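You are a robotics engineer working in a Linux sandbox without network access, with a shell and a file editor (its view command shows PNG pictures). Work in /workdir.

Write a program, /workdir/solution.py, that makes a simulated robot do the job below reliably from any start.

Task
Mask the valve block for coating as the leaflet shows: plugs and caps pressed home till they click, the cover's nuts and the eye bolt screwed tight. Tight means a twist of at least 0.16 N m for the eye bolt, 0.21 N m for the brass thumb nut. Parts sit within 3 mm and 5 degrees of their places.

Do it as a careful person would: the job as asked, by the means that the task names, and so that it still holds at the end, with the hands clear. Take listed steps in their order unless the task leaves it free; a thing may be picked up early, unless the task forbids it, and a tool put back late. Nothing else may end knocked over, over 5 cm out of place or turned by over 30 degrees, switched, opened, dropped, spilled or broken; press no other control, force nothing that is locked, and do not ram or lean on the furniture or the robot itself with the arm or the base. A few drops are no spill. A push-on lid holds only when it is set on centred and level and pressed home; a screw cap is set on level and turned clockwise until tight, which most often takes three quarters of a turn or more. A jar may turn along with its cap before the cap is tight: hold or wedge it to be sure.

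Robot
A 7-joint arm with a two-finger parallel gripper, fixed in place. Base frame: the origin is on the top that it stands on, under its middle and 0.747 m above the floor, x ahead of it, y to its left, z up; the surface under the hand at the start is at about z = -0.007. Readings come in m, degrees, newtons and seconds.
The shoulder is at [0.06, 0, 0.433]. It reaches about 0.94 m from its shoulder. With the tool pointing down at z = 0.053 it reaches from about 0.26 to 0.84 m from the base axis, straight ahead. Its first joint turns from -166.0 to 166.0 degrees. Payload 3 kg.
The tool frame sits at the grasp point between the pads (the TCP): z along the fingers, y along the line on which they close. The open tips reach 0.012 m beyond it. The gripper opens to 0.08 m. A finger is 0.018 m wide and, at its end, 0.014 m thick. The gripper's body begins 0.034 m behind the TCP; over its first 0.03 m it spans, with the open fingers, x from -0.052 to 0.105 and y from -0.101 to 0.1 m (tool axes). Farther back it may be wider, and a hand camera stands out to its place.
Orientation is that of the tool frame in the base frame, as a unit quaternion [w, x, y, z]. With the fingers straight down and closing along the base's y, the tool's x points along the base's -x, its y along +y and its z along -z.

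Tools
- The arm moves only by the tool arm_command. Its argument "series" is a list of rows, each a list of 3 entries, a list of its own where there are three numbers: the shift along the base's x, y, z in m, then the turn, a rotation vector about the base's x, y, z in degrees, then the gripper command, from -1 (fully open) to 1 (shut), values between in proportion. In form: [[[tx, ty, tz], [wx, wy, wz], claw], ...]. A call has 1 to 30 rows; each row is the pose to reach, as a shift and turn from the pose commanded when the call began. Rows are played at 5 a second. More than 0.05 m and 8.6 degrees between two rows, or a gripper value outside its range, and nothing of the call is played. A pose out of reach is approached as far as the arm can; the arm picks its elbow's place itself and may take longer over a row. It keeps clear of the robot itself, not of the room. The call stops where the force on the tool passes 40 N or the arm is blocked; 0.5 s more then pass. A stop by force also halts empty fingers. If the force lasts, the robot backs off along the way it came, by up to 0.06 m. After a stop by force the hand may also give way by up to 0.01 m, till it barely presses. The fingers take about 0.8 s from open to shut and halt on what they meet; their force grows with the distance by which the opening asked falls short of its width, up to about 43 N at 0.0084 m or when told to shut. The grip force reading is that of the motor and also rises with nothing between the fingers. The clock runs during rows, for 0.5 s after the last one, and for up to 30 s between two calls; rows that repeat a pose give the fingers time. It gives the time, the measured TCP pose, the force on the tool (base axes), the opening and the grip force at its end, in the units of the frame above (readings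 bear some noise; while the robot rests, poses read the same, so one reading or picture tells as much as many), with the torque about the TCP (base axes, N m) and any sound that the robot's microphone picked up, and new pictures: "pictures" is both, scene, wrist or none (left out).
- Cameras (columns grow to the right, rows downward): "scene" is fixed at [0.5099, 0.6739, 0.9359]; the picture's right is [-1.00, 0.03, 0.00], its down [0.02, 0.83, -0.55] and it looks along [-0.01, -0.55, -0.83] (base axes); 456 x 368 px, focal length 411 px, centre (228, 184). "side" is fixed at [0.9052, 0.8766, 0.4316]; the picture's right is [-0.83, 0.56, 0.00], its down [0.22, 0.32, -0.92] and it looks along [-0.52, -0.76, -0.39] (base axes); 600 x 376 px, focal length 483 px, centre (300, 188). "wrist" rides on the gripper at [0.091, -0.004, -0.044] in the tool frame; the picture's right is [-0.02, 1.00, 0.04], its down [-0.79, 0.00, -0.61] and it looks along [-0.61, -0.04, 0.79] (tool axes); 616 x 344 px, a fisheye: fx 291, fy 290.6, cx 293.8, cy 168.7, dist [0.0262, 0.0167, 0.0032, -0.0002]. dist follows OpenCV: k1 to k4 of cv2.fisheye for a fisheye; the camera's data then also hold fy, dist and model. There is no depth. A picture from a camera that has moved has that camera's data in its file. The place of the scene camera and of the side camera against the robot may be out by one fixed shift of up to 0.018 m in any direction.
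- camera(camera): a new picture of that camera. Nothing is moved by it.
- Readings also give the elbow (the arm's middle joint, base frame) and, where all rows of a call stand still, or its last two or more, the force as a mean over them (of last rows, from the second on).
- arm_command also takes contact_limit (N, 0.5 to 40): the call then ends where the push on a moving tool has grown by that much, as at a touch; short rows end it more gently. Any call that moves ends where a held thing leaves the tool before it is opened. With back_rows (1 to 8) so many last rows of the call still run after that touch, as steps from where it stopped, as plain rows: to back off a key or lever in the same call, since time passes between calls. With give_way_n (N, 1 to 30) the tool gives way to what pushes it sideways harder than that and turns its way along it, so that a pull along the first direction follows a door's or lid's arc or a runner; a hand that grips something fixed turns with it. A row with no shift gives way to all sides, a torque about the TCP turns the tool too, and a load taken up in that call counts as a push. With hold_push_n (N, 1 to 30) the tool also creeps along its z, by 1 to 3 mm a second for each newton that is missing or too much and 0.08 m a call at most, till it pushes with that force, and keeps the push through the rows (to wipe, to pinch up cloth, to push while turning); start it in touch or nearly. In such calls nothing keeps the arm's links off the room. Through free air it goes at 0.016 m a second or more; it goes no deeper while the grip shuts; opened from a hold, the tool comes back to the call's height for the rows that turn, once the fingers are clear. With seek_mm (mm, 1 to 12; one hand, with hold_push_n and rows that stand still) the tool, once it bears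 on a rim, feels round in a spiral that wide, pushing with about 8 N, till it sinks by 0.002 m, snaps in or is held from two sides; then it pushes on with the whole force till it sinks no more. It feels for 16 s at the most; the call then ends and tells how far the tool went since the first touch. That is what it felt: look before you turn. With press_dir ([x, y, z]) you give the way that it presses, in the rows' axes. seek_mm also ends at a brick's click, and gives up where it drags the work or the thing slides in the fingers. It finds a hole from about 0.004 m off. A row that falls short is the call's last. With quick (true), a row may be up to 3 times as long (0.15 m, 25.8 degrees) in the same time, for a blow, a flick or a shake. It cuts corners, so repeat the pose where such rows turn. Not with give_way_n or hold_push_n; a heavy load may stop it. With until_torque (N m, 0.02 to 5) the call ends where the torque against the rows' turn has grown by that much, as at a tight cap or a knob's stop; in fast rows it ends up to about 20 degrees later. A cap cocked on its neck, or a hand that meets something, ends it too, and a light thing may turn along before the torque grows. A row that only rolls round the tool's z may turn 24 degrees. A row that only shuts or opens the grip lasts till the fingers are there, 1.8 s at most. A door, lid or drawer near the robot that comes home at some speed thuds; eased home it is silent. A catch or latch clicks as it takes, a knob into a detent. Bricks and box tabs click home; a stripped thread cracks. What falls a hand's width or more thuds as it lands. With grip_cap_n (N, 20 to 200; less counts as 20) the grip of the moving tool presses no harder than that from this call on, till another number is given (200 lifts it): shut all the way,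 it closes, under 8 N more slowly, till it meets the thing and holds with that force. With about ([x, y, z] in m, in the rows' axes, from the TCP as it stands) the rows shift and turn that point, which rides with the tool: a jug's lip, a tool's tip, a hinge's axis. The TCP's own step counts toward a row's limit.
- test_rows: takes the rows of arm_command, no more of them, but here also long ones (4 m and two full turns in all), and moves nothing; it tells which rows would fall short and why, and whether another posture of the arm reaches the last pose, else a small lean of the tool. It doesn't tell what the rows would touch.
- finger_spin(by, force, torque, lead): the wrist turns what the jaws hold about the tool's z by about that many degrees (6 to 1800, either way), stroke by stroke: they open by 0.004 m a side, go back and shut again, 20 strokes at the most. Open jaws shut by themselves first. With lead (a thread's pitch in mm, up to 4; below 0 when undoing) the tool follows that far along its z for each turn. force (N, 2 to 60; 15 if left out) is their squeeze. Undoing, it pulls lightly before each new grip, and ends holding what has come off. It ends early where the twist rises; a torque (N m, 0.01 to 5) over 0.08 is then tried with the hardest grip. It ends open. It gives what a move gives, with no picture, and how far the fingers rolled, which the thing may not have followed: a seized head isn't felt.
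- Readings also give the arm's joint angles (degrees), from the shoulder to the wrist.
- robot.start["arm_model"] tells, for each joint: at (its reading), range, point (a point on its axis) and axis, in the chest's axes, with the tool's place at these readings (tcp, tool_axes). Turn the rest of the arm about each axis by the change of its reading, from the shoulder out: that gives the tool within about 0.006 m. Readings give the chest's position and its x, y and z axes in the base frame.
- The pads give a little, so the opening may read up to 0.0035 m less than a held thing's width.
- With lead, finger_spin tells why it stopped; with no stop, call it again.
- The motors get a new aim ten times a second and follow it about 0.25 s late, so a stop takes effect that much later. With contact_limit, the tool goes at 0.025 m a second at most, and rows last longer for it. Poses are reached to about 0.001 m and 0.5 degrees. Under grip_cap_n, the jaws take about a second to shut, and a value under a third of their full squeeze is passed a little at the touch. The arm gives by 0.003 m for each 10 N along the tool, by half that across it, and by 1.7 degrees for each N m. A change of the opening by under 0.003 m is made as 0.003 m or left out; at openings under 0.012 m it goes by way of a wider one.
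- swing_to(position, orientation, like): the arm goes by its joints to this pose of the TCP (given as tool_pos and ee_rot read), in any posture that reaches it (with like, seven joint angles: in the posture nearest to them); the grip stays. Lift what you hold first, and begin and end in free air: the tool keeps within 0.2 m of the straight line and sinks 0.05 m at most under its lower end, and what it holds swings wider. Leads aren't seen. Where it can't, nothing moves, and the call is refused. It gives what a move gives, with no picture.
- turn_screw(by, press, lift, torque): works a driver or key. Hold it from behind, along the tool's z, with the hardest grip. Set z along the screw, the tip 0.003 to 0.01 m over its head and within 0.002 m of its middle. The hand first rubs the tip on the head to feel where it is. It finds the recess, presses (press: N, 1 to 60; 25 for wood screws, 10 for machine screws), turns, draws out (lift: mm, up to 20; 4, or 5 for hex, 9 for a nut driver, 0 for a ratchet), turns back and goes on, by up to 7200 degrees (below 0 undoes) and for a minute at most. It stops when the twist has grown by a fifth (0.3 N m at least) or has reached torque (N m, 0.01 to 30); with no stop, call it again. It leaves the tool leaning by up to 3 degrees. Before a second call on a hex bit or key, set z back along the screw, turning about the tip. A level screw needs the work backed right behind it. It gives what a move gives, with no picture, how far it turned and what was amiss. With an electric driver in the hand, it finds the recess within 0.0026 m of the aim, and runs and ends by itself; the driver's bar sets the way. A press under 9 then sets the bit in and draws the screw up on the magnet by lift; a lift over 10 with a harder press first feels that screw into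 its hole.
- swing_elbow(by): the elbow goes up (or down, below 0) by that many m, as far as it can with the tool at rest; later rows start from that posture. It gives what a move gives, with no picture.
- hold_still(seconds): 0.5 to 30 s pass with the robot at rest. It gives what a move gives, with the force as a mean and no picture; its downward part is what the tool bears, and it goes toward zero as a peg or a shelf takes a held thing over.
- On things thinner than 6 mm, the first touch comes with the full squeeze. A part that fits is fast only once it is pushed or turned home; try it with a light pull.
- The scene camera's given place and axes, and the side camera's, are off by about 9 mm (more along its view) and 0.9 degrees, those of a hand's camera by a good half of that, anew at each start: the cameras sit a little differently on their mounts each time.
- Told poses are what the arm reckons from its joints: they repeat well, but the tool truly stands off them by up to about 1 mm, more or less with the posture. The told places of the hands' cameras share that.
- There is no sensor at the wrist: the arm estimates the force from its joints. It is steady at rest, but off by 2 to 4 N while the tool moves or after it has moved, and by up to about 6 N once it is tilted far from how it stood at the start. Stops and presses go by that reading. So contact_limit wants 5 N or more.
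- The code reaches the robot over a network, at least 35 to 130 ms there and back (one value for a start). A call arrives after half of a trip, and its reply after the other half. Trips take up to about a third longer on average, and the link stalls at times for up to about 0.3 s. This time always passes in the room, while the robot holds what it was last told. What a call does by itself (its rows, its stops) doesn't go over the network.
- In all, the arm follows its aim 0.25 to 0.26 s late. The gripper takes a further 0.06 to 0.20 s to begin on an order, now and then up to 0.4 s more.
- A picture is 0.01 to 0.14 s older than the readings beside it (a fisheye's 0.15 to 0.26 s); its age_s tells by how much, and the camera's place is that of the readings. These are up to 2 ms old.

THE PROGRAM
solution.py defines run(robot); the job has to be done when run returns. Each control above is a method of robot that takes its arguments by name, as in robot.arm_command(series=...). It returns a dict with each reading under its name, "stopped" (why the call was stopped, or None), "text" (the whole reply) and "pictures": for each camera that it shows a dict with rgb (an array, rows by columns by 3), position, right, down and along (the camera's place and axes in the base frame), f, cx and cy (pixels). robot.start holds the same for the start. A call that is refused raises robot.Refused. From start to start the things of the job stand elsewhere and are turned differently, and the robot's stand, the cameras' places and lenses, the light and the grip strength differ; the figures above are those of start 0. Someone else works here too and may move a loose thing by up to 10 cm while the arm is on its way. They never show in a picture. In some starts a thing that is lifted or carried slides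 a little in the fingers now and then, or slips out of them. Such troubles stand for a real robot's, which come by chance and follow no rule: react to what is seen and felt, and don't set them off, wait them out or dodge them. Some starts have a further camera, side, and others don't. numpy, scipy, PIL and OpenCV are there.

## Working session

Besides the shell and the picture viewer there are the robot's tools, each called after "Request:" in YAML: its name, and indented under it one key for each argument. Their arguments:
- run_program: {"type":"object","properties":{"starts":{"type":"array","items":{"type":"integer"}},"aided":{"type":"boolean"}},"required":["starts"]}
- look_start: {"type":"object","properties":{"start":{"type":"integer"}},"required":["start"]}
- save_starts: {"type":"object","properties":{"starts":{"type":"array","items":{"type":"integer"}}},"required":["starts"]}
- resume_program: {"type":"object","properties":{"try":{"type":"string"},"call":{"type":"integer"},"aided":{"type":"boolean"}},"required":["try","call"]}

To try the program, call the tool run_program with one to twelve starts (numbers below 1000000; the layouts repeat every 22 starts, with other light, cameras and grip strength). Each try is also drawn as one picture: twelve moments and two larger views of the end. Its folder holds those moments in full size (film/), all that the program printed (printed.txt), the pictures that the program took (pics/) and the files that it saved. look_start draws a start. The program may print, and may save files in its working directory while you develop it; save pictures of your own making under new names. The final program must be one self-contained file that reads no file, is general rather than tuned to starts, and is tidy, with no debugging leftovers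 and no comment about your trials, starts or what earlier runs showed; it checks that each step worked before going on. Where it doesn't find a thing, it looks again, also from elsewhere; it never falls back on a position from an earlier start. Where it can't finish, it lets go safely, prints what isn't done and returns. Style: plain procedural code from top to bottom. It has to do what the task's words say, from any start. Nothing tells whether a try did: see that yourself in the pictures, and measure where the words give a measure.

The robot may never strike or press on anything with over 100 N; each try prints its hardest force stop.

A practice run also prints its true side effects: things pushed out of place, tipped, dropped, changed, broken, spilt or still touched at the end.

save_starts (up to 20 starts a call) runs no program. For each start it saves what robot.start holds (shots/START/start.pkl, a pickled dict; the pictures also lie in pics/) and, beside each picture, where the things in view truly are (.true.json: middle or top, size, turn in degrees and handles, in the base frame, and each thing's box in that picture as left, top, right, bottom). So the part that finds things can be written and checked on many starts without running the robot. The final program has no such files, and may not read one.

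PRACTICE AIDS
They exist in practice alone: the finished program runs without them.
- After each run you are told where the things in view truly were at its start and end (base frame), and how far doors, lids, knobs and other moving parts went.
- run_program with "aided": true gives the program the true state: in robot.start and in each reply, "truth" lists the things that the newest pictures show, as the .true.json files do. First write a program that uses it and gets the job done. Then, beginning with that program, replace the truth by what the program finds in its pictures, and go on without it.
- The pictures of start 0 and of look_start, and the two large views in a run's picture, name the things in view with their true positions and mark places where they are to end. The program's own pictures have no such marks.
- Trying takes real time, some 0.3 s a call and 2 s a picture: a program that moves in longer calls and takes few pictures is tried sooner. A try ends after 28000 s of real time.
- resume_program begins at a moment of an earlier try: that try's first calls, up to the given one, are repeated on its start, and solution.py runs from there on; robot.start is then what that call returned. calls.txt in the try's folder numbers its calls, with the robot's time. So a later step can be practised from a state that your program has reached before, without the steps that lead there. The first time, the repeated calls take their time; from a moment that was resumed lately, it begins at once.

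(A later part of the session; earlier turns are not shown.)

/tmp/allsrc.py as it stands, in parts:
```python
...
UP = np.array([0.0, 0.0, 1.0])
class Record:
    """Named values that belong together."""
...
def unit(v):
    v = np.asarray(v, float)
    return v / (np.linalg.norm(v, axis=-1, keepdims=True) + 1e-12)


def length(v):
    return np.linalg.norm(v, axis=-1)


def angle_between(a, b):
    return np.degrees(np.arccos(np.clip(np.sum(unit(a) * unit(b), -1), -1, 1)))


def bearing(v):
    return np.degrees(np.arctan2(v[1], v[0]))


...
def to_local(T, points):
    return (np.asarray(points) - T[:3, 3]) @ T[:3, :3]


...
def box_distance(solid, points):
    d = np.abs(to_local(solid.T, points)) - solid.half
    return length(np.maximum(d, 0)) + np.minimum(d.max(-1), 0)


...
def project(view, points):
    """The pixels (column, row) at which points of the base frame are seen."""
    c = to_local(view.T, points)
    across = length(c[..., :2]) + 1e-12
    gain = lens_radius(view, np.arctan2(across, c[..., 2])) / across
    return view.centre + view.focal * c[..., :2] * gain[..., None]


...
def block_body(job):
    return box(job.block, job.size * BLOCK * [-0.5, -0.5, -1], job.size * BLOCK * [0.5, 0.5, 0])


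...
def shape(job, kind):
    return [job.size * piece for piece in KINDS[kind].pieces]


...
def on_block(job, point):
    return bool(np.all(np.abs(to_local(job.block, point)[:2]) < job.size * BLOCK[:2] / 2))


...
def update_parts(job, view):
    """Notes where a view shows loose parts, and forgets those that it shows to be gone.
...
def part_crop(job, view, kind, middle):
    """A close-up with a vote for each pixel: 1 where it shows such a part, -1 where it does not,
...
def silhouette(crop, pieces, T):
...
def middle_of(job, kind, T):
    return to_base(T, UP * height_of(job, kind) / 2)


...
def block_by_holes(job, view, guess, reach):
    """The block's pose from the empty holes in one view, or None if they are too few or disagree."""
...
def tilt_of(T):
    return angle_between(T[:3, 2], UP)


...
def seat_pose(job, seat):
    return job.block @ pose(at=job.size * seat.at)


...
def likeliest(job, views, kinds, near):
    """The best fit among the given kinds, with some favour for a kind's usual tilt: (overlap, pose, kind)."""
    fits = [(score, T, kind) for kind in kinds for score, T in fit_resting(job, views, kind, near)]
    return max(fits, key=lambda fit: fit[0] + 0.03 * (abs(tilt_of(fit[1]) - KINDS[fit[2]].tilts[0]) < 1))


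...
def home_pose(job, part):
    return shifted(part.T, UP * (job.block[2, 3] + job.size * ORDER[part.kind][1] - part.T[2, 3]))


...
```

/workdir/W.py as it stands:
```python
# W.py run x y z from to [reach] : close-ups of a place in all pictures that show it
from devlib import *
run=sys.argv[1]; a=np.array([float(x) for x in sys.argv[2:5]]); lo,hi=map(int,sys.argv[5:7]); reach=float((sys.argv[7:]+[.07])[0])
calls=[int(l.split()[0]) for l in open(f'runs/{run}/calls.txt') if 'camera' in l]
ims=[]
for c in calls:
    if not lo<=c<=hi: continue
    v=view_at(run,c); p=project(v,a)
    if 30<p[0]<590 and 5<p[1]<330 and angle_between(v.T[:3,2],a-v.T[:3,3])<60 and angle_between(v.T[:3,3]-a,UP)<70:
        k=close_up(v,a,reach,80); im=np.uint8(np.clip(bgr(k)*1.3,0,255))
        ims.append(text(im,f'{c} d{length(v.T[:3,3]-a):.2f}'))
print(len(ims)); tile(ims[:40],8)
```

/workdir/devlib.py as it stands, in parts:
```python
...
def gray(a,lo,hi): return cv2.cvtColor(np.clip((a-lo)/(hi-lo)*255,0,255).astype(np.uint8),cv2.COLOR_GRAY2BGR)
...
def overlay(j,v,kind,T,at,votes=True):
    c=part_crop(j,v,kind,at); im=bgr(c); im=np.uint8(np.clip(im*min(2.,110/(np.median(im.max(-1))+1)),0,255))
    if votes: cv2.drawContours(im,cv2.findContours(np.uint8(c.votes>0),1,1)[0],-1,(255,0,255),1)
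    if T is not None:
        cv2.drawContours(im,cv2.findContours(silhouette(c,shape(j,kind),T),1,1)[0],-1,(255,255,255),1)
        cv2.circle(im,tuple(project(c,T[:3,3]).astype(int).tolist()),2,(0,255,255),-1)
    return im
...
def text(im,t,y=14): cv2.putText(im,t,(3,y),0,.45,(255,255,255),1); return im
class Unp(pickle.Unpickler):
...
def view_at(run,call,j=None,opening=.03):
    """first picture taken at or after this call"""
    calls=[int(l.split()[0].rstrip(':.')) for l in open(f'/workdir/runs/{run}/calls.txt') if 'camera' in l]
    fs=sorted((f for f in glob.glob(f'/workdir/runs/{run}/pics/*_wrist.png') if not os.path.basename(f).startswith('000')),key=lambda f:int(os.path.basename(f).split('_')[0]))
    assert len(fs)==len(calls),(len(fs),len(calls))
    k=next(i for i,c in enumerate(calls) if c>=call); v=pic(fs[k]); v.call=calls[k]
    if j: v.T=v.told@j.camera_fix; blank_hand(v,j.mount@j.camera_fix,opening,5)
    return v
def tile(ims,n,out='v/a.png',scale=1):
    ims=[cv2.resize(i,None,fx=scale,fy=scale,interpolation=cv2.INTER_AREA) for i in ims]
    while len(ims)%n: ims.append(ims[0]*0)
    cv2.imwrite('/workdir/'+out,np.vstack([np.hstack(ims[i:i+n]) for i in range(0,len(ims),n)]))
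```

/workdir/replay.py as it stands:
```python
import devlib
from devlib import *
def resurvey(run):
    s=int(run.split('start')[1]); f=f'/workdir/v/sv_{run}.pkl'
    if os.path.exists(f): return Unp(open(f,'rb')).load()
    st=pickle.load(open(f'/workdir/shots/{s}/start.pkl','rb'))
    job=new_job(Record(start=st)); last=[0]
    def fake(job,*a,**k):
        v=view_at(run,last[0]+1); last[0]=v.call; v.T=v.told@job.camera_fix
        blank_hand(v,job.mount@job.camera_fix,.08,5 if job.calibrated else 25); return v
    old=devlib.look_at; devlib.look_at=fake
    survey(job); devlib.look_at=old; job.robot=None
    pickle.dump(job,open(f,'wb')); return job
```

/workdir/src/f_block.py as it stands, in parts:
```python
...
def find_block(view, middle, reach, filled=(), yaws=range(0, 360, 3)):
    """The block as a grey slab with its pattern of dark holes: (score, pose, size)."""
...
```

View /workdir/v/a.png

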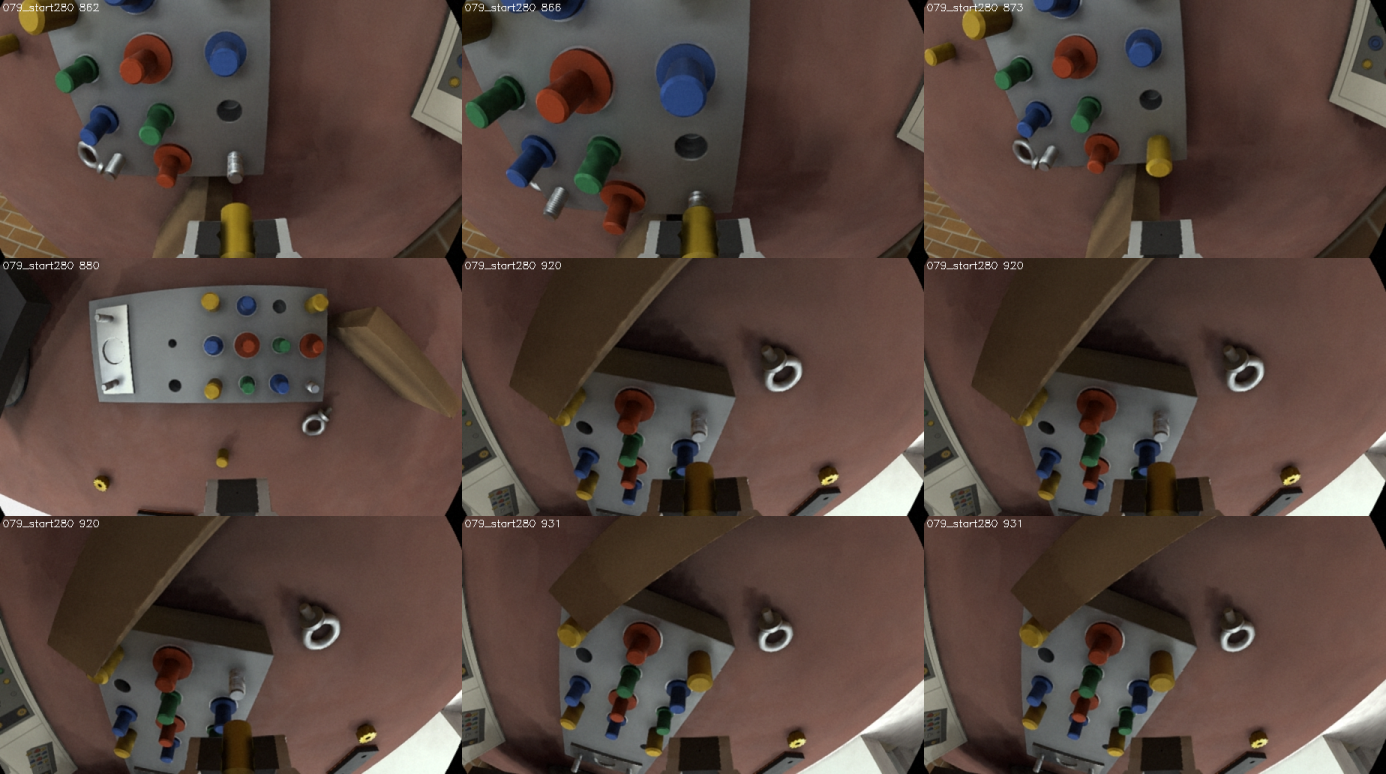

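```bash
cd /workdir && cat src/f_block.py | sed -n 1,75p; cat > t60.py <<'E'
from replay import *
run='079_start280'
job=resurvey(run)
v=view_at(run,880,job,.03)
yaws = bearing(job.block[:, 0]) + np.arange(-45, 46, 3)
seats=list(job.seats)
job.filled={s.hole for s in seats if s.kind in('red','blue','green')}
b=block_by_holes(job,v,find_block(v,job.block[:3,3],.3,job.filled,yaws)[1],.008)
print(job.block[:3,3],b[:3,3],job.hues,job.size); job.block=b
job.parts=[]
for s in seats:
    if s.kind in('red','blue','green','cap'):
        T=seat_pose(job,s); p=Record(kind=s.kind,T=T,at=middle_of(job,s.kind,T),seat=s,trust=4,first_sight=UP,spread=0,misses=0,failures=0)
        job.parts.append(p)
v=view_at(run,931,job,0)
caps=[p for p in job.parts if p.kind=='cap']
last=min(caps,key=lambda p:length(project(v,p.at)-[317,205]))
for p in job.parts:
    if p is not last: job.seats.remove(p.seat); p.T=home_pose(job,p)
pickle.dump((job,last),open('v/j280.pkl','wb'))
crop=part_crop(job,v,'cap',last.at)
head=silhouette(crop,shape(job,'cap')[-1:],last.T)>0
print(np.sum(crop.votes[head]>0),np.sum(crop.free[head]),head.sum(), last.at)
ims=[overlay(job,v,'cap',last.T,last.at),gray(crop.votes,-1,1)]
last.seat=None
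calls=[int(l.split()[0]) for l in open(f'runs/{run}/calls.txt') if 'camera' in l]
for c in calls:
    if c<=931: continue
    v=view_at(run,c,job,.02)
    update_parts(job,v)
    d=length(v.T[:3,3]-last.at); a=angle_between(v.T[:3,2],last.at-v.T[:3,3])
    near=[(np.round((p.at-last.at)*1000),p.trust) for p in job.parts if not p.seat and p.kind in('cap','nut') and length(p.at-last.at)<.1]
    if d<.22 and a<25 and len(ims)<24:
        s,T,k=likeliest(job,[v],['cap','nut'],last.at); print(c,round(d,2),round(a),round(s,2),k,round(tilt_of(T)),near)
        ims.append(text(overlay(job,v,k,T,last.at),f'{c} {s:.2f}'))
    elif c<1000: print(c,near)
tile(ims,6)
E
python3 t60.py
```

```text
# ---------------------------------------------------------------- the valve block

# The block's frame lies in the middle of its top, x along it and away from the flange.
# All sizes of the kit are for a block 0.26 m long; job.size tells how much larger this one is.
BLOCK = np.array([0.26, 0.119, 0.0389])
HOLES = [('red', 0.0463, 0, 0.0100), ('red', 0.1124, 0, 0.0100),
         ('blue', 0.0132, 0, 0.0071), ('blue', 0.0463, 0.0389, 0.0071), ('blue', 0.0793, -0.0389, 0.0071),
         ('green', 0.0793, 0, 0.005), ('green', 0.0463, -0.0389, 0.005),
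         ('eye bolt', -0.0296, 0.0038, 0.0045),
         ('open', -0.0296, -0.0408, 0.0071), ('open', 0.0793, 0.0389, 0.0071)]
HOLE_PLACES = np.array([[x, y, 0] for _, x, y, _ in HOLES])
STUDS = [('cap', x, y, 0.004, 0.0198) for x in (0.0132, 0.1123) for y in (0.0408, -0.0408)]
STUDS += [('nut', -0.0975, y, 0.003, 0.0303) for y in (0.035, -0.035)]
STUD_PLACES = np.array([[x, y, 0] for _, x, y, _, _ in STUDS])
FLANGE = ((-0.119, -0.0486, 0), (-0.0755, 0.0486, 0.0039))
# The kinds of part in the leaflet's order, each with the height of its lower end when set in and when home.
ORDER = {'red': (-0.009, -0.0112), 'blue': (-0.009, -0.0112), 'green': (-0.009, -0.0112), 'cap': (0.003, 0),
         'cover': (0.005, 0.005), 'nut': (0.026, 0.018), 'eye bolt': (-0.0035, -0.012)}
TIGHT = {'nut': 0.21, 'eye bolt': 0.16}
# The eye bolt is first stood in a wide, open port, where the fingers can take it flat from above.
PARKING = Record(kind='eye bolt', at=HOLE_PLACES[8] - UP * 0.012, rim=0, hole=None)


def list_seats():
    """The places of the parts in their order; `rim` is the height at which a part that misses is stopped."""
    places = [(kind, x, y, 0, number) for number, (kind, x, y, _) in enumerate(HOLES)]
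    places += [(kind, x, y, top, None) for kind, x, y, _, top in STUDS]
    places += [('cover', STUDS[-1][1], 0, STUDS[-1][4], None)]
    return [Record(kind=kind, at=np.array([x, y, ORDER[kind][0]]), rim=rim, hole=hole)
            for wanted in ORDER for kind, x, y, rim, hole in places if kind == wanted]


def pattern_sum(image, offsets, step):
    """For each cell of a level grid, the mean of the image at the given offsets from it."""
    cells = np.round(offsets[:, :2] / step).astype(int)
    pad = np.abs(cells).max()
    wider, (rows, columns) = np.pad(image, pad), image.shape
    return sum(wider[pad + y:pad + y + rows, pad + x:pad + x + columns] for x, y in cells) / len(cells)


def find_block(view, middle, reach, filled=(), yaws=range(0, 360, 3)):
    """The block as a grey slab with its pattern of dark holes: (score, pose, size)."""
    step = 0.003
    grid = level_grid(middle, reach, step)
    log, weight = from_above(view, grid)
    seen = weight > 0
    if seen.mean() < 0.05:
        return 0, pose(), 1
    light, blue = log.mean(-1), blurred(log[..., 2] - log[..., 0], 1)
    dark = seen * np.clip((blurred(light, 3.5) - blurred(light, 1)) / 0.2, 0, 1)
    grey = seen * np.clip((blue - np.percentile(blue[seen], 25) - 0.06) / 0.12, 0, 1)
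    holes = HOLE_PLACES[[number not in filled for number in range(len(HOLES))]]
    plain = np.array([[x, y, 0] for x in (-0.058, -0.008) for y in (-0.04, -0.02, 0.02, 0.04)])
    rim = np.array([[x, y, 0] for x in (-1, -0.5, 0, 0.5, 1) for y in (-1, 0, 1) if abs(x) == 1 or y])
    layers = ((dark, holes), (dark, plain), (grey, rim * [0.118, 0.05, 0]), (grey, rim * [0.155, 0.085, 0]))
    best = (0, pose(), 1)
    for size in (0.94, 0.98, 1.02, 1.06, 1.1):
        for yaw in yaws:
            R = turn('z', yaw)
            spots, flat, inside, outside = (pattern_sum(image, size * at @ R.T, step) for image, at in layers)
            score = (spots - flat) * np.maximum(inside - outside, 0)
            if score.max() > best[0]:
                best = (score.max(), pose(R, grid.reshape(-1, 3)[score.argmax()]), size)
    return best


def peak_offsets(strength):
    """The place (in cells, interpolated) and height of the highest value in each row."""
    rows = np.arange(len(strength))
    at = strength[:, 1:-1].argmax(1) + 1
    before, top, after = (strength[rows, at + k] for k in (-1, 0, 1))
    return at + np.clip(0.5 * (before - after) / np.minimum(before - 2 * top + after, -1e-9), -1, 1), top


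def measure_hole(view, middle, radius, reach):
[0.2252 0.2845 0.037 ] [0.297  0.2975 0.037 ] {'red': (1.0, -0.2), 'blue': (-0.42, 0.47), 'green': (-0.54, -0.47), 'yellow': (0.28, -1.08), 'grey': array([-0.0207, -0.0085], dtype=float32), 'bench': array([ 0.2871, -0.1061], dtype=float32)} 1.0209303734950832
3566 4087 4463 [0.4043 0.3554 0.0529]
936 0.21 25 1.0 cap 0 [(array([0., 0., 0.]), 4)]
939 0.15 11 1.0 cap 180 [(array([0., 0., 0.]), 4)]
942 0.15 11 1.0 cap 180 [(array([0., 0., 0.]), 4)]
945 [(array([0., 0., 0.]), 4)]
948 [(array([0., 0., 0.]), 4)]
951 [(array([0., 0., 0.]), 4)]
954 [(array([0., 0., 0.]), 4)]
957 [(array([0., 0., 0.]), 4)]
960 [(array([0., 0., 0.]), 4)]
963 [(array([0., 0., 0.]), 4)]
966 [(array([0., 0., 0.]), 4)]
969 [(array([0., 0., 0.]), 4)]
972 [(array([0., 0., 0.]), 4)]
975 [(array([0., 0., 0.]), 4)]
979 [(array([0., 0., 0.]), 4)]
982 [(array([0., 0., 0.]), 4)]
985 [(array([0., 0., 0.]), 4)]
988 [(array([0., 0., 0.]), 4)]
991 [(array([0., 0., 0.]), 4)]
994 [(array([0., 0., 0.]), 4)]
997 [(array([0., 0., 0.]), 4)]
1013 0.1 10 1.0 cap 180 [(array([0., 0., 0.]), 4)]
1016 0.14 12 1.0 cap 180 [(array([0., 0., 0.]), 4)]
1089 0.1 10 1.0 cap 180 [(array([0., 0., 0.]), 4)]
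1092 0.14 12 1.0 cap 0 [(array([0., 0., 0.]), 4)]
1165 0.1 10 1.0 cap 180 [(array([0., 0., 0.]), 4)]
1168 0.14 12 1.0 cap 180 [(array([0., 0., 0.]), 4)]
```

View /workdir/v/a.png

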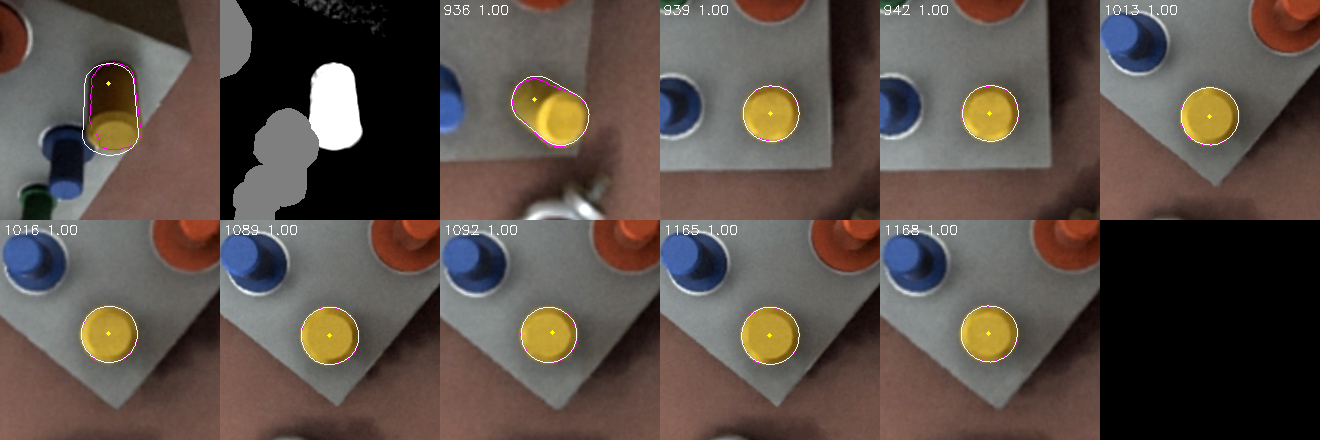

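```bash
cd /workdir && cat src/m_handle.py src/e_moves.py
```

```text
# ---------------------------------------------------------------- taking, laying and setting parts

def sink(job, T, limit, step=0.004):
    """Goes slowly to a pose, or till the tool touches something; gives the height left to go."""
    move(job, T, step, contact_limit=limit)
    return job.tool[2, 3] - T[2, 3]


def rise(job, by=HOVER):
    reply = move(job, backed_off(job.aim, by), 0.012)
    if reply['stopped']:
        raise Trouble(f'the hand could not rise: {reply["stopped"]}')


def check_held(job):
    if job.opening < 0.004:
        raise Trouble(f'the {job.held.kind} is not between the fingers')


def grip_lightly(job):
    """A soft cap goes onto its stud only while it is round, so it is gripped anew till it is barely squeezed."""
    width = grip_width(job, 'cap')
    for attempt in range(10):
        if attempt:
            set_fingers(job, width + 0.006)
        set_fingers(job, width - 0.0012 - 0.0002 * (attempt % 3))
        stay(job, 1)
        if job.squeeze > 1.5 and job.opening > width - 0.0017 - 0.0001 * attempt:
            return


def seen_again(job, view, part):
    """A part's pose as a view shows it now, if it still lies about as it did."""
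    def placed(p):
        return pose(turn('z', p[2]), part.at + [p[0], p[1], 0]) @ shifted(part.T, -part.at)

    refined = by_its_holes(job, view, part.kind, part.T) if part.kind == 'cover' else None
    if refined is not None:
        return refined
    shows_turn = part.kind in ('cover', 'eye bolt') or 20 < tilt_of(part.T) < 150
    score, p = refit(job, view, part.kind, placed, [0.001, 0.001, 3 * shows_turn])
    if length(p[:2]) > 0.006 or abs(p[2]) > 12 or not (score is None or is_good_fit(part.kind, score + 0.1)):
        update_parts(job, view)
        raise Trouble(f'the {part.kind} no longer lies as it did')
    return placed(p)


def pick(job, part, way, lightly=False):
    """Takes a part and lifts it, after a last look at it."""
    set_fingers(job, way.opening)
    travel(job, way.above, way.q)
    view, in_hand = look(job), inverse(way.T) @ part.T
    if part.seat:
        check_standing(job, view, part)
    T = way.T if part.seat or part.is_rough else seen_again(job, view, part) @ inverse(in_hand)
    approach(job, T)
    job.held, job.rest_turn, part.seat = part, T[:3, :3], None
    job.in_hand = shifted(in_hand, to_local(job.tool, T[:3, 3]) * [1, 0, 1])
    if lightly:
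        grip_lightly(job)
    else:
        set_fingers(job, 0, 200 if part.kind in ('cover', 'nut') or is_taken_flat(part.kind, part.T) else 20)
    rise(job)
    check_held(job)


def let_go(job, seat=None):
    """Opens the fingers, notes where the part is left, and lifts the hand clear."""
    part, T = job.held, job.tool @ job.in_hand
    if seat:
        T[:3, 3] = seat_pose(job, seat)[:3, 3]
    set_fingers(job, job.opening + (0.009 if seat else 0.013))
    job.held, part.T, part.at = None, T, middle_of(job, part.kind, T)
    part.seat = None if seat is PARKING else seat
    rise(job)


def lay_down(job, seat=None):
    way = way_to_lay(job, seat)
    travel(job, way.above, way.q)
    check_held(job)
    sink(job, way.T, 7)
    let_go(job)


def way_to_rake(job, part, outward, side):
    """The way to dip the held cover's far edge to the bench well beyond a part (1) or short of it (-1), or None."""
    poses, costs = [], []
    for pitch, distance in product((-30, -22, -14, -6), np.arange(0.015, 0.06, 0.004)):
        R = tool_turn(bearing(-outward), pitch)
        load = to_base(job.in_hand, np.vstack(shape(job, 'cover'))) @ R.T
        over = np.r_[part.at[:2], job.bench + 0.003 - load[:, 2].min()]
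        poses.append(pose(R, over + (side * distance - (load @ outward).max()) * outward))
        costs.append(-200 * distance)
    return first(from_overhead(job, part, poses, job.opening, np.array(costs), 0.005))


def rake_in(job, part):
    """Draws in a plug or cap that lies just out of reach. The cover, still loose then, serves as a rake."""
    offset = (part.at - SHOULDER) * [1, 1, 0]
    if not 0.8 < length(offset) < 0.92 or part.kind in ('cover', 'nut', 'eye bolt'):
        raise Trouble(f'the {part.kind} lies out of reach')
    take_for(job, find_part(job, 'cover'), AS_RAKE)
    start, end = [way_to_rake(job, part, unit(offset), side) for side in (1, -1)]
    if not (start and end):
        raise Trouble(f'the {part.kind} cannot be raked in')
    travel(job, start.above, start.q)
    sink(job, start.T, 7)
    approach(job, end.T)
    part.at, part.T = part.at - 0.08 * unit(offset), None
    rise(job)
    lay_down(job)


def make_room(job, part):
    """Lays the nearest loose neighbour of a part elsewhere, or else slides the holder or the block away from it."""
    def room(block):
        gap = box_distance(block_body(job), to_base(job.block, to_local(block, part.at)))
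        return min(gap - 0.07, room_to_work(job, block))

    for other in sorted(job.parts, key=lambda other: length(other.at - part.at)):
        if other is not part and not other.seat and other.misses < 2 and length(other.at - part.at) < 0.13:
            way = made_out(job, other) and way_to_shift(job, other)
            if way:
                pick(job, other, way)
                return lay_down(job)
    if on_block(job, part.at):
        raise Trouble(f'the hand cannot get at the {part.kind}')
    if not nudge_holder(job, part):
        if box_distance(block_body(job), part.at) > 0.1:
            return rake_in(job, part)
        draw_block(job, room)


def take_for(job, part, seat):
    """Gets a part into the hand with a grip that suits its seat. On the way it may have to be
    turned over, or laid where the hand can take it so."""
    for _ in range(7):
        fitting = None if part.is_rough else way_to_fit(job, part, seat)
        if fitting and not needs_turning(part.kind, part.T):
            return pick(job, part, fitting, lightly=part.kind == 'cap')
        way = fitting or way_to_shift(job, part)
        if way:
            pick(job, part, way)
            job.rest_turn = righted(job) if fitting else job.rest_turn
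            lay_down(job, seat)
        else:
            make_room(job, part)
        inspect(job, part)
    raise Trouble(f'the {part.kind} will not lie so that it can be fitted')


def cap_slide(job):
    """How far the held cap has slid up in the fingers, by its outline in the hand camera's picture."""
    T, slides = job.tool @ job.in_hand, np.arange(-0.006, 0.0145, 0.0005)
    crop = part_crop(job, look(job), 'cap', middle_of(job, 'cap', T))
    masks = [silhouette(crop, shape(job, 'cap'), shifted(T, UP * by)) > 0 for by in slides]
    best = np.argmax([outline_match(crop, mask) + crop.votes[mask].sum() / mask.sum() for mask in masks])
    if crop.votes[masks[best]].sum() <= 0:
        raise Trouble('the cap is not to be seen between the fingers')
    return slides[best]


def slip_over_stud(job, T, depth):
    """Lowers a cap over its stud. Its grip is too light to feel a miss, which shows as a slide instead."""
    slide = cap_slide(job)
    approach(job, shifted(T, UP * (depth + 0.004 - slide)))
    move(job, shifted(T, UP * (depth - 0.009 - slide)), 0.002)
    if cap_slide(job) - slide > max(0.6 * (T[2, 3] + depth - slide - job.tool[2, 3]), 0.002):
        raise Trouble('the cap does not go onto its stud')
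    move(job, shifted(T, UP * 0.003), 0.003)


def feel_into_seat(job, T, depth):
    """Lowers the held part into its seat, and feels around for it if the part bears on the rim.
    An eye bolt that is held by the edges of its ring would tip over in that."""
    kind, opening, enough = job.held.kind, job.opening, np.clip(0.004, 0.35 * depth, 0.6 * depth)
    approach(job, shifted(T, UP * (depth + 0.008)))
    left = sink(job, T, 8, 0.002)
    if left > enough and (kind != 'eye bolt' or opening < 0.02):
        stay(job, 5, hold_push_n=8, seek_mm=4, press_dir=[0, 0, -1])
        left = sink(job, shifted(job.aim, UP * (T - job.aim)[2, 3]), 8, 0.002)
    if left > enough or abs(job.opening - opening) > 0.003:
        raise Trouble(f'the {kind} does not go into its place')


def set_in(job, seat):
    """Carries the held part to its seat, lowers it in and lets go."""
    way = way_to_seat(job, job.held, seat, job.in_hand, -LEAST_GAP)
    if way is None:
        raise Trouble(f'the {seat.kind} cannot be brought to its place in this grip')
    travel(job, way.above, way.q)
    check_held(job)
    depth = job.size * (seat.rim - seat.at[2])
    job.clicked = False
    if seat.kind == 'cap':
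        slip_over_stud(job, way.T, depth)
    else:
        feel_into_seat(job, way.T, depth)
    let_go(job, seat)


# ---------------------------------------------------------------- moving and looking

def take_readings(job, reply):
    w, x, y, z = reply['ee_rot']
    job.tool = pose(Rotation.from_quat([x, y, z, w]).as_matrix(), reply['tool_pos'])
    job.q, job.opening = np.array(reply['joint angles'], float), reply['opening']
    job.squeeze, job.time = reply['gripper_force'], reply['time_s']


def call(job, control, aim=None, **arguments):
    """Works one control of the robot and takes over its readings; `aim` is the pose that it commands."""
    if job.time > job.deadline:
        raise GiveUp('the time is up')
    try:
        reply = getattr(job.robot, control)(**arguments)
    except job.robot.Refused as refusal:
        raise Trouble(f'the robot refused {control}: {refusal}') from refusal
    take_readings(job, reply)
    job.aim = job.tool if reply['stopped'] or 'hold_push_n' in arguments else job.aim if aim is None else aim
    job.clicked = job.clicked or any(word in str(reply.get('heard')) for word in ('snap', 'click'))
    if 'passed its limit' in str(reply['stopped']):
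        job.force_stops += 1
        if job.force_stops == 25:
            raise GiveUp('too many moves have been stopped by force')
    if 'was blocked' in str(reply['stopped']) and control != 'swing_elbow':
        call(job, 'swing_elbow', by=0.05)
    return reply


def move(job, T, step=0.02, **options):
    """Takes the tool straight to a pose, with at most that step in each row."""
    shift, spin = T[:3, 3] - job.aim[:3, 3], turn_vector(T[:3, :3] @ job.aim[:3, :3].T)
    count = min(int(max(length(shift) / step, length(spin) / 6)) + 1, 30)
    rows = [[(k / count * shift).tolist(), (k / count * spin).tolist(), job.claw] for k in range(1, count + 1)]
    return call(job, 'arm_command', T, series=rows, **options)


def approach(job, T):
    """Goes to a pose close to the work, slowly enough to stop at a touch."""
    reply = move(job, T, 0.005, contact_limit=10)
    if length(T[:3, 3] - job.tool[:3, 3]) > (0.002 if reply['stopped'] else 0.004):
        raise Trouble(f'a move ended short: {reply["stopped"] or "the hand is held back"}')


def stay(job, rows, **options):
    return call(job, 'arm_command', series=[[[0, 0, 0], [0, 0, 0], job.claw]] * rows, **options)


def set_fingers(job, opening, force=200):
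    job.claw = float(np.clip(1 - 2 * opening / FULL_OPENING, -1, 1))
    return stay(job, 2, grip_cap_n=force)


def swing(job, a, b, T):
    """Takes the joints straight from posture a to posture b, which has the tool at T. It goes in
    parts where they turn far or the tool would swing wide, and in plain rows close to the stand."""
    line = np.array([arm_chain(a + share * (b - a))[0][:3, 3] for share in np.linspace(0, 1, 9)])
    wide = length(line - np.linspace(line[0], line[-1], 9)).max() > 0.14
    reply, (x, y, z, w) = None, Rotation.from_matrix(T[:3, :3]).as_quat().tolist()
    if not wide and line[:, 2].min() > line[[0, -1], 2].min() - 0.035 and np.abs(b - a).max() < 130:
        try:
            reply = call(job, 'swing_to', T, position=T[:3, 3].tolist(), orientation=[w, x, y, z], like=b.tolist())
        except Trouble:
            if np.abs(b - a).max() < 12:
                reply = move(job, T, 0.01, contact_limit=15)
    if reply is None:
        swing(job, a, (a + b) / 2, arm_chain((a + b) / 2)[0])
        swing(job, (a + b) / 2, b, T)
    elif reply['stopped']:
        raise Trouble(f'a swing ended short: {reply["stopped"]}')


def travel(job, T, q):
    """Takes the tool through free space to a pose, in the posture q."""
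    job.goal, stops = q, route(job, q)
    if stops is None:
        raise Trouble('no free way leads there')
    for stop in stops[:-1]:
        swing(job, job.q, stop, arm_chain(stop)[0])
    swing(job, job.q, q, T)


def look(job):
    """A picture from the hand camera, once the arm has come to rest."""
    call(job, 'hold_still', seconds=0.5)
    view = make_view(job.robot.camera(camera='wrist')['pictures']['wrist'])
    view.T = view.told @ job.camera_fix
    blank_hand(view, job.mount @ job.camera_fix, job.opening, 5 if job.calibrated else 25)
    return view


def in_sight(eye, point, solids):
    line = point + unit(eye - point) * np.arange(0.012, length(eye - point), 0.006)[:, None]
    return all(box_distance(solid, line).min() > 0.004 for solid in solids)


def look_at(job, point, distance, sides=UP, facing=None):
    """Looks at a point from about that far and, as nearly as the arm can, from one of the given sides."""
    mount, solids = job.mount @ job.camera_fix, obstacles(job)
    heading, pitch, lean, row, far = (v.ravel() for v in np.meshgrid(
        np.arange(0, 360, 20.0), [-60, -40, -20, 0, 20], [-20, 0, 20], [-0.2, 0.05], [1, 1.4, 2], indexing='ij'))
    R = tool_turn(heading, pitch, lean)
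    sight = np.einsum('nij,nj->ni', R @ mount[:3, :3], unit(np.c_[0 * row, row, 0 * row + 1]))
    eyes = point - sight * distance * far[:, None]
    poses = pose(R, eyes - R @ mount[:3, 3])
    astray = angle_between(-sight[:, None], np.reshape(sides, (-1, 3))).min(1)
    costs = (astray / 25) ** 2 + 3 * (far - 1) + np.abs(lean) / 150
    if facing is not None:
        costs += (wrapped(heading - facing) / 40) ** 2
    screens = [solid for solid in (job.leaflet, job.holder, *STAND) if solid]
    for chosen in np.split(np.argsort(costs), [600]):
        for way in reachable(job, poses[chosen], costs[chosen]):
            if in_sight(eyes[chosen[way.index]], point, screens) and clearance(job, way.q, solids) > 0.02:
                travel(job, way.T, way.q)
                return look(job)
    raise Trouble('there is no place to look from')
```

```bash
cd /workdir && cat > t61.py <<'E'
from replay import *
run='079_start280'
j0=resurvey(run)
job,last=Unp(open('v/j280.pkl','rb')).load()
print(last.at)
for p in j0.parts: print(p.kind,p.at,p.trust,'UNDER' if on_block(job,p.at) else '')
gh=[p for p in j0.parts if on_block(job,p.at)]
job.parts+=gh
v=view_at(run,931,job,0)
crop=part_crop(job,v,'cap',last.at)
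head=silhouette(crop,shape(job,'cap')[-1:],last.T)>0
print(np.sum(crop.votes[head]>0),np.sum(crop.free[head]))
E
python3 t61.py; cat src/g_around.py | sed -n 1,60p; cat src/d_space.py
```

```text
[0.4043 0.3554 0.0529]
red [0.3602 0.1809 0.0073] 4 
blue [0.3375 0.2434 0.0073] 4 
blue [0.3956 0.2071 0.0073] 4 
green [0.2216 0.4209 0.0073] 4 
cap [0.2266 0.0503 0.0073] 4 
cap [0.3328 0.0063 0.0073] 4 
cap [0.4458 0.2379 0.0073] 4 
cap [0.5191 0.1843 0.0073] 4 
cover [0.4636 0.0322 0.0073] 4 
red [0.4567 0.5905 0.0073] 4 
blue [0.5588 0.5659 0.0073] 4 
green [0.377  0.5422 0.0073] 4 
cap [0.5738 0.2472 0.0073] 4 
cap [0.5672 0.3559 0.0073] 4 
eye bolt [0.4676 0.3348 0.0073] 4 
3566 4087
# ---------------------------------------------------------------- the leaflet and the parts' holder

LEAFLET = np.array([0.40, 0.295])
LEAFLET_SLOPE = 55
HOLDER = np.array([0.164, 0.091, 0.021])


def polish(score, start, steps, rounds=200):
    """The values near `start` with the highest score, and that score."""
    start, steps = np.array(start, float), np.array(steps, float)
    simplex = np.vstack([np.zeros(len(start)), np.eye(len(start))])
    fit = minimize(lambda p: -score(start + p * steps), simplex[0], method='Nelder-Mead',
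                   options=dict(initial_simplex=simplex, maxfev=rounds, xatol=0.03, fatol=np.inf))
    return start + fit.x * steps, -fit.fun


def find_leaflet(job, views):
    """The leaflet as a light, sloping card on the darker bench: (score, the space that it takes)."""
    maps = [np.dstack([blurred(cv2.dilate(view.log[..., 1:].mean(-1), np.ones((3, 3))), 1.5) * view.free,
                       view.free]) for view in views]
    edge = [(x, 0, 0, -1) for x in np.linspace(-0.46, 0.46, 8)]
    edge += [(x, y, 2 * x, 0) for x in (-0.5, 0.5) for y in (0.06, 0.17, 0.3, 0.5)]
    edge = np.array(edge)

    def contrast(x, y, yaw, size, band):
        flat = edge[:, :2] * LEAFLET * size + np.array([-band, band])[:, None, None] * edge[:, 2:]
        points = flat @ (turn('z', yaw) @ turn('x', LEAFLET_SLOPE))[:, :2].T
        points = points + np.stack([x, y, 0 * x + job.bench], -1)[..., None, None, :]
        total, count = 0, 0.5
        for view, image in zip(views, maps):
            light, free = np.moveaxis(sample(image, project(view, points)), -1, 0)
            seen = free.min(-2) > 0.99
            total = total + seen * np.tanh((light[..., 0, :] - light[..., 1, :]) / 0.7)
            count = count + seen
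        sides = (total / count).reshape(np.shape(x) + (4, 4)).mean(-1)
        return (sides.mean(-1) + sides.min(-1)) / 2

    x, y, _ = level_grid(to_base(job.block, (0, 0.15, 0)), 0.4, 0.02).reshape(-1, 3).T
    guesses = [(bearing(job.block[:, 0]) + yaw, size) for yaw in range(-72, 73, 6) for size in (0.98, 1.07, 1.16)]
    scores = np.array([contrast(x, y, yaw, size, 0.02) for yaw, size in guesses])
    k, i = np.unravel_index(scores.argmax(), scores.shape)
    found = [x[i], y[i], *guesses[k]]
    for band in (0.016, 0.008):
        found, score = polish(lambda p: contrast(*p, band), found, [0.008, 0.008, 2, 0.03])
    width, height = LEAFLET * found[3]
    face = pose(turn('z', found[2]) @ turn('x', LEAFLET_SLOPE), (found[0], found[1], job.bench))
    return score, box(face, (-width / 2, 0, -0.12), (width / 2, height, 0))


def hidden_by(view, solids, grow):
    return outline_mask(view, [box_skin(solid, 0.05) for solid in solids
                               if angle_between(view.T[:3, 2], solid.T[:3, 3] - view.T[:3, 3]) < 85], grow)


def edge_slopes(view, grid, free):
    """How the picture's colour changes over a level grid: the products xx, xy, yy and a weight."""
    pixels = project(view, grid)
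    log, weight = from_above(view, grid)
    log = blurred(log + 1.5 * tint(log), 0.7)
    gy, gx = np.gradient(log, axis=(0, 1))
# ---------------------------------------------------------------- free space

WIDE_OPEN = 0.03
WALL_GAP = 0.14


def padded(solid, by):
    return Record(T=solid.T, half=solid.half + by)


def extend_room(job, points):
    """Walls are taken to be at least WALL_GAP beyond the hull of all that is known to be in the room."""
    job.room = ConvexHull(np.vstack([job.room.points, np.reshape(points, (-1, 3))[:, :2]]))


def depth_inside(hull, points):
    return -(points[..., :2] @ hull.equations[:, :2].T + hull.equations[:, 2]).max(-1)


def wall_distance(job, points):
    return WALL_GAP + depth_inside(job.room, points)


def furniture(job):
    """The large things that both the arm and the hand have to keep clear of."""
    solids = [padded(solid, 0.001) for solid in STAND]
    if job.leaflet is None:
        return solids + [box(pose(), (-1, -1, 0), (1.2, 1, 0.29))]
    solids += [block_body(job), padded(job.leaflet, 0.015)]
    return solids + ([padded(job.holder, 0.003)] if job.holder else [])


def obstacles(job, without=None):
    """All boxes that the hand has to keep clear of."""
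    if job.leaflet is None:
        return furniture(job)
    parts = [solid for part in job.parts if part is not without and part is not job.held
             for solid in part_boxes(job, part)]
    return furniture(job) + block_fittings(job) + parts


def hand_clearance(job, T, opening, solids):
    """How far the hand stays from the boxes, and all but its fingers from the bench and the walls."""
    fingers = to_base(T, finger_skin(opening))
    body = to_base(T, HAND_SKIN)
    least = min(WIDE_OPEN, body[:, 2].min() - job.bench, wall_distance(job, body[::7]).min())
    for points, reach, spare in ((fingers, 0.04 + opening / 2, 0), (body, 0.13, 0.001)):
        middle, lowest = points.mean(0), points[:, 2].min()
        for solid in solids + [COLUMN]:
            top = solid.T[2, 3] + np.abs(solid.T[2, :3]) @ solid.half
            if top > lowest - least - spare and box_distance(solid, middle) < reach + least:
                near = points[points[:, 2] <= top + least + spare]
                least = min(least, box_distance(solid, near).min() - spare)
                if least < -0.01:
                    return least
    return least


def arm_clearance(job, q):
    _, middles, radii = arm_chain(q)
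    gaps = [box_distance(solid, middles) - radii for solid in furniture(job)]
    gaps += [middles[:, 2] - radii - job.bench - 0.025, wall_distance(job, middles) - radii + 0.015]
    gaps += [(box_distance(solid, middles) - radii)[4:] - 0.015 for solid in (STAND[2], COLUMN)]
    return min(WIDE_OPEN, np.concatenate(gaps).min())


def swivel_clearance(job, q):
    """The arm's clearance with the elbow swung sideways, where its broad side may meet what hangs on a wall."""
    upper_arm = pose(turn('z', q[0]) @ turn('y', q[1]) @ turn('z', q[2]), SHOULDER)
    sides = to_base(upper_arm, UPPER_ARM + [(0, -0.09, 0), (0, 0.09, 0)])
    return min(arm_clearance(job, q), wall_distance(job, sides).min() - 0.075)


def clearance(job, q, solids):
    """The least gap that the arm, the hand and what it holds leave in a posture."""
    T = arm_chain(q)[0]
    gaps = [arm_clearance(job, q), hand_clearance(job, T, job.opening, solids), T[2, 3] - 0.016 - job.bench]
    if job.held:
        load = to_base(T @ job.in_hand, np.vstack(shape(job, job.held.kind))[::3])
        gaps += [load[:, 2].min() - job.bench] + [box_distance(solid, load).min() for solid in solids]
    return min(gaps)


def reachable(job, poses, costs):
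    """Yields those of the poses that the arm reaches, each with its best posture, the cheapest first."""
    index, q = postures(job, poses)
    cost, untried = np.asarray(costs)[index] + strain(job, q), np.ones(len(q), bool)
    for k in np.argsort(cost):
        if untried[k]:
            clear, same = arm_clearance(job, q[k]) > 0.008, np.flatnonzero(index == index[k])
            untried[same[clear | (np.abs(q[same] - q[k]).max(1) < 12)]] = False
            if clear:
                yield Record(index=index[k], T=poses[index[k]], q=q[k], cost=cost[k])


def leg_is_clear(job, a, b, solids):
    """Whether the joints can go straight from a to b; gaps may be as narrow as at the leg's ends."""
    ends = [(arm_chain(q)[0][:3, 3], clearance(job, q, solids)) for q in (a, b)]
    count = int(np.abs(b - a) @ [0.8, 0.8, 0.7, 0.6, 0.25, 0.25, 0.15]) + 3
    for share in sorted(np.linspace(0, 1, count)[1:-1], key=lambda s: s * 7 % 1):
        q = a + share * (b - a)
        at = arm_chain(q)[0][:3, 3]
        needed = min([0.02] + [gap - 0.002 + 0.1 * length(at - end) for end, gap in ends])
        if clearance(job, q, solids) < needed:
            return False
    return True


def waypoints(job, ends):
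    """Postures by which the arm may get from one end to the other: lifted, drawn back, or tucked in."""
    stops, places = [], [arm_chain(q)[0] for q in ends]
    for q, T in zip(ends, places):
        outward, inward = unit(T[:3, 3] * [1, 1, 0]), job.middle + UP * 0.2 - T[:3, 3]
        stops += [raised(job, q, by) for by in (
            UP * 0.05, UP * 0.1, UP * 0.18, UP * 0.28, -0.06 * T[:3, 2], -0.15 * T[:3, 2], inward / 2, inward,
            -0.08 * outward + 0.02 * UP, -0.2 * outward + 0.04 * UP, inward - 0.08 * UP,
            0.06 * outward + 0.03 * UP, 0.14 * outward + 0.1 * UP, 0.2 * outward + 0.25 * UP)]
    azimuths = np.linspace(bearing(places[0][:, 3]), bearing(places[1][:, 3]), 3)
    return stops + [np.array([azimuth, 5, 0, 135, 0, 40, q7])
                    for azimuth in azimuths for q7 in np.linspace(ends[0][6], ends[1][6], 3)]


def shortest_way(job, stops, solids):
    """The stops along the shortest chain of clear legs from the first stop to the second, or None.
    A part is rather carried low, and over the middle of the bench."""
    places = np.array([arm_chain(q)[0][:3, 3] for q in stops])
    tolls = bool(job.held) * 3000 * np.maximum(places[:, 2] - 0.07, 0) * length(places - job.middle)
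    lengths = length(stops[:, None] - stops) + 25 + tolls[:, None] + tolls
    clear = np.zeros(lengths.shape, bool)
    while True:
        before = dijkstra(lengths, indices=1, return_predecessors=True)[1]
        if before[0] < 0:
            return None
        chain = [0]
        while chain[-1] != 1:
            chain.append(before[chain[-1]])
        for a, b in zip(chain, chain[1:]):
            clear[a, b] = clear[a, b] or leg_is_clear(job, stops[a], stops[b], solids)
            if not clear[a, b]:
                lengths[a, b] = lengths[b, a] = 0
                break
        else:
            return list(stops[chain[1:]])


def route(job, goal):
    """Postures that lead from the present one to `goal` through free space, or None."""
    solids, ends = obstacles(job), [job.q, goal]
    if leg_is_clear(job, *ends, solids):
        return [goal]
    planned = waypoints(job, ends)
    scattered = np.repeat(planned + 8 * ends, 3, 0)
    scattered = np.clip(job.chance.normal(scattered, 12), job.limits[:, 0] + 5, job.limits[:, 1] - 5)
    for stops in (planned, planned + [q for q in scattered if q[3] > 40]):
        way = shortest_way(job, np.array(ends + [q for q in stops if clearance(job, q, solids) > 0.012]), solids)
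        if way:
            return way
    return None
```

```bash
cd /workdir && cat > t62.py <<'E'
from replay import *
run='079_start280'
job,last=Unp(open('v/j280.pkl','rb')).load()
print('last',last.at,'holder',job.holder.T[:3,3],job.holder.half,bearing(job.holder.T[:,0]))
for c in (939,942,945,1013,1016,1089,1092):
    v=view_at(run,c,job)
    for row in(-.2,.05):
        d=v.T[:3,:3]@unit([0,row,1])
        print(c,row,[np.round(v.T[:3,3]+d*.15*f,3) for f in(1,1.4)])
E
python3 t62.py; awk '$1>=480 && $1<=840' runs/079_start280/calls.txt | grep camera | awk '{printf "%s ", $1}'; python3 W.py 079_start280 .4043 .3554 .05 480 930 .08
```

```text
last [0.4043 0.3554 0.0529] holder [0.4563 0.4509 0.0438] [0.0837 0.0107 0.0465] 14.999999999999998
939 -0.2 [array([0.405, 0.355, 0.053]), array([ 0.404,  0.352, -0.007])]
939 0.05 [array([0.432, 0.331, 0.059]), array([0.442, 0.317, 0.001])]
942 -0.2 [array([0.404, 0.355, 0.05 ]), array([ 0.404,  0.352, -0.01 ])]
942 0.05 [array([0.431, 0.331, 0.056]), array([ 0.442,  0.317, -0.002])]
945 -0.2 [array([0.459, 0.327, 0.148]), array([0.458, 0.323, 0.088])]
945 0.05 [array([0.486, 0.302, 0.154]), array([0.496, 0.289, 0.096])]
1013 -0.2 [array([0.404, 0.351, 0.008]), array([ 0.406,  0.348, -0.052])]
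1013 0.05 [array([0.44 , 0.35 , 0.014]), array([ 0.457,  0.346, -0.044])]
1016 -0.2 [array([0.405, 0.354, 0.047]), array([ 0.407,  0.351, -0.013])]
1016 0.05 [array([0.442, 0.352, 0.053]), array([ 0.458,  0.349, -0.004])]
1089 -0.2 [array([0.404, 0.352, 0.007]), array([ 0.406,  0.349, -0.053])]
1089 0.05 [array([0.44 , 0.35 , 0.013]), array([ 0.457,  0.347, -0.044])]
1092 -0.2 [array([0.407, 0.356, 0.047]), array([ 0.409,  0.353, -0.013])]
1092 0.05 [array([0.444, 0.355, 0.053]), array([ 0.461,  0.351, -0.005])]
480 484 510 514 521 532 535 539 544 559 562 567 580 584 588 605 609 616 624 627 631 635 639 643 646 649 653 664 668 672 684 688 692 700 704 713 716 719 722 726 740 743 747 760 764 768 798 802 811 814 817 821 825 840 24
```

View /workdir/v/a.png

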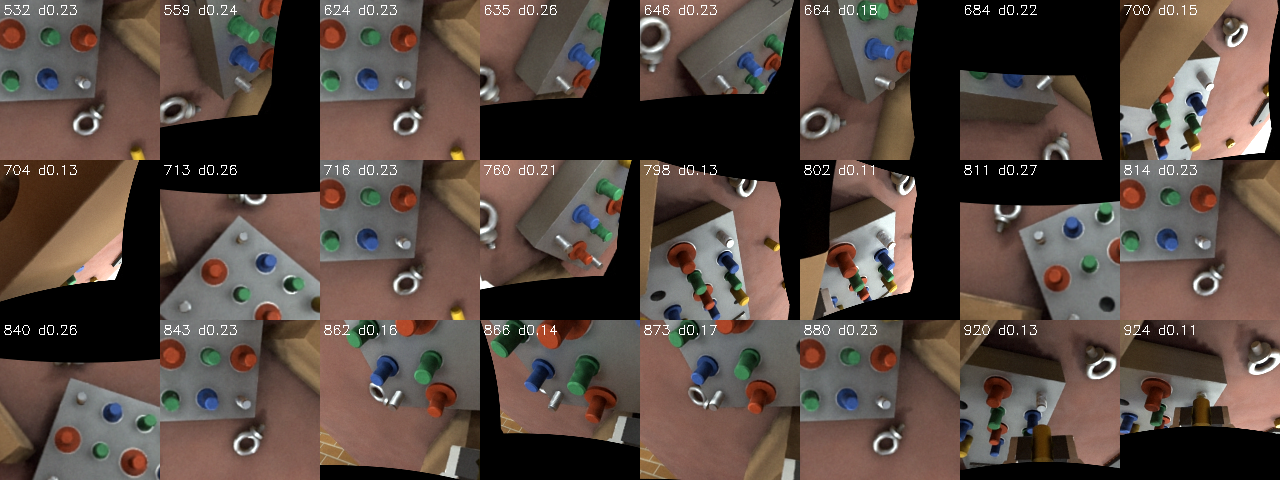

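```bash
cd /workdir; cat runs/079_start272/printed.txt | head; wc -l runs/079_start272/calls.txt; python3 W.py 079_start272 .435 .432 .008 0 2000 .07; cat > t63.py <<'E'
from replay import *
run='079_start272'
job=resurvey(run)
P=np.array([.435,.432,job.bench+.007])
print(job.bench,job.size,job.hues)
print('leaflet dist',box_distance(job.leaflet,P),to_local(job.leaflet.T,P),job.leaflet.half,'block',box_distance(block_body(job),P),to_local(job.block,P),'holder',box_distance(job.holder,P))
for p in job.parts: print(p.kind,p.at,p.trust, round(box_distance(job.leaflet,p.at),3))
E
python3 t63.py
```

```text
Trying again, since the green no longer lies as it did.
Stopped, since no green is to be found that can be fitted. Not fitted: green, cap, cap, cap, cap, cover, nut, nut, eye bolt.
486 runs/079_start272/calls.txt
50
-0.008575007512929146 0.9509982262651044 {'red': (1.0, -0.2), 'blue': (-0.42, 0.47), 'green': (-0.54, -0.47), 'yellow': (0.28, -1.08), 'grey': array([ 0.0069, -0.0654], dtype=float32), 'bench': array([ 0.2142, -0.5754], dtype=float32)}
leaflet dist 0.010109988649385213 [-0.0584 -0.1652  0.0701] [0.2246 0.1657 0.06  ] block 0.11818409065038554 [ 0.0026  0.1748 -0.03  ] holder 0.24962779785756345
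green [0.3563 0.372  0.0014] 4 0.083
cover [0.0291 0.3684 0.0014] 3 0.266
red [0.6455 0.0823 0.0014] 4 0.31
blue [0.774  0.1934 0.0014] 4 0.201
green [0.4884 0.0835 0.0014] 4 0.34
cap [0.2671 0.1334 0.0014] 4 0.334
cap [0.1591 0.2016 0.0014] 4 0.294
cap [0.4214 0.1558 0.0014] 4 0.282
red [ 0.5786 -0.0125  0.0014] 3 0.416
blue [0.732  0.0939 0.0014] 4 0.292
blue [0.7933 0.0969 0.0014] 4 0.299
cap [0.2625 0.0221 0.0014] 1 0.444
cap [0.3879 0.0152 0.0014] 4 0.426
cap [0.4207 0.0454 0.0014] 4 0.39
eye bolt [0.7717 0.0373 0.0014] 4 0.352
```

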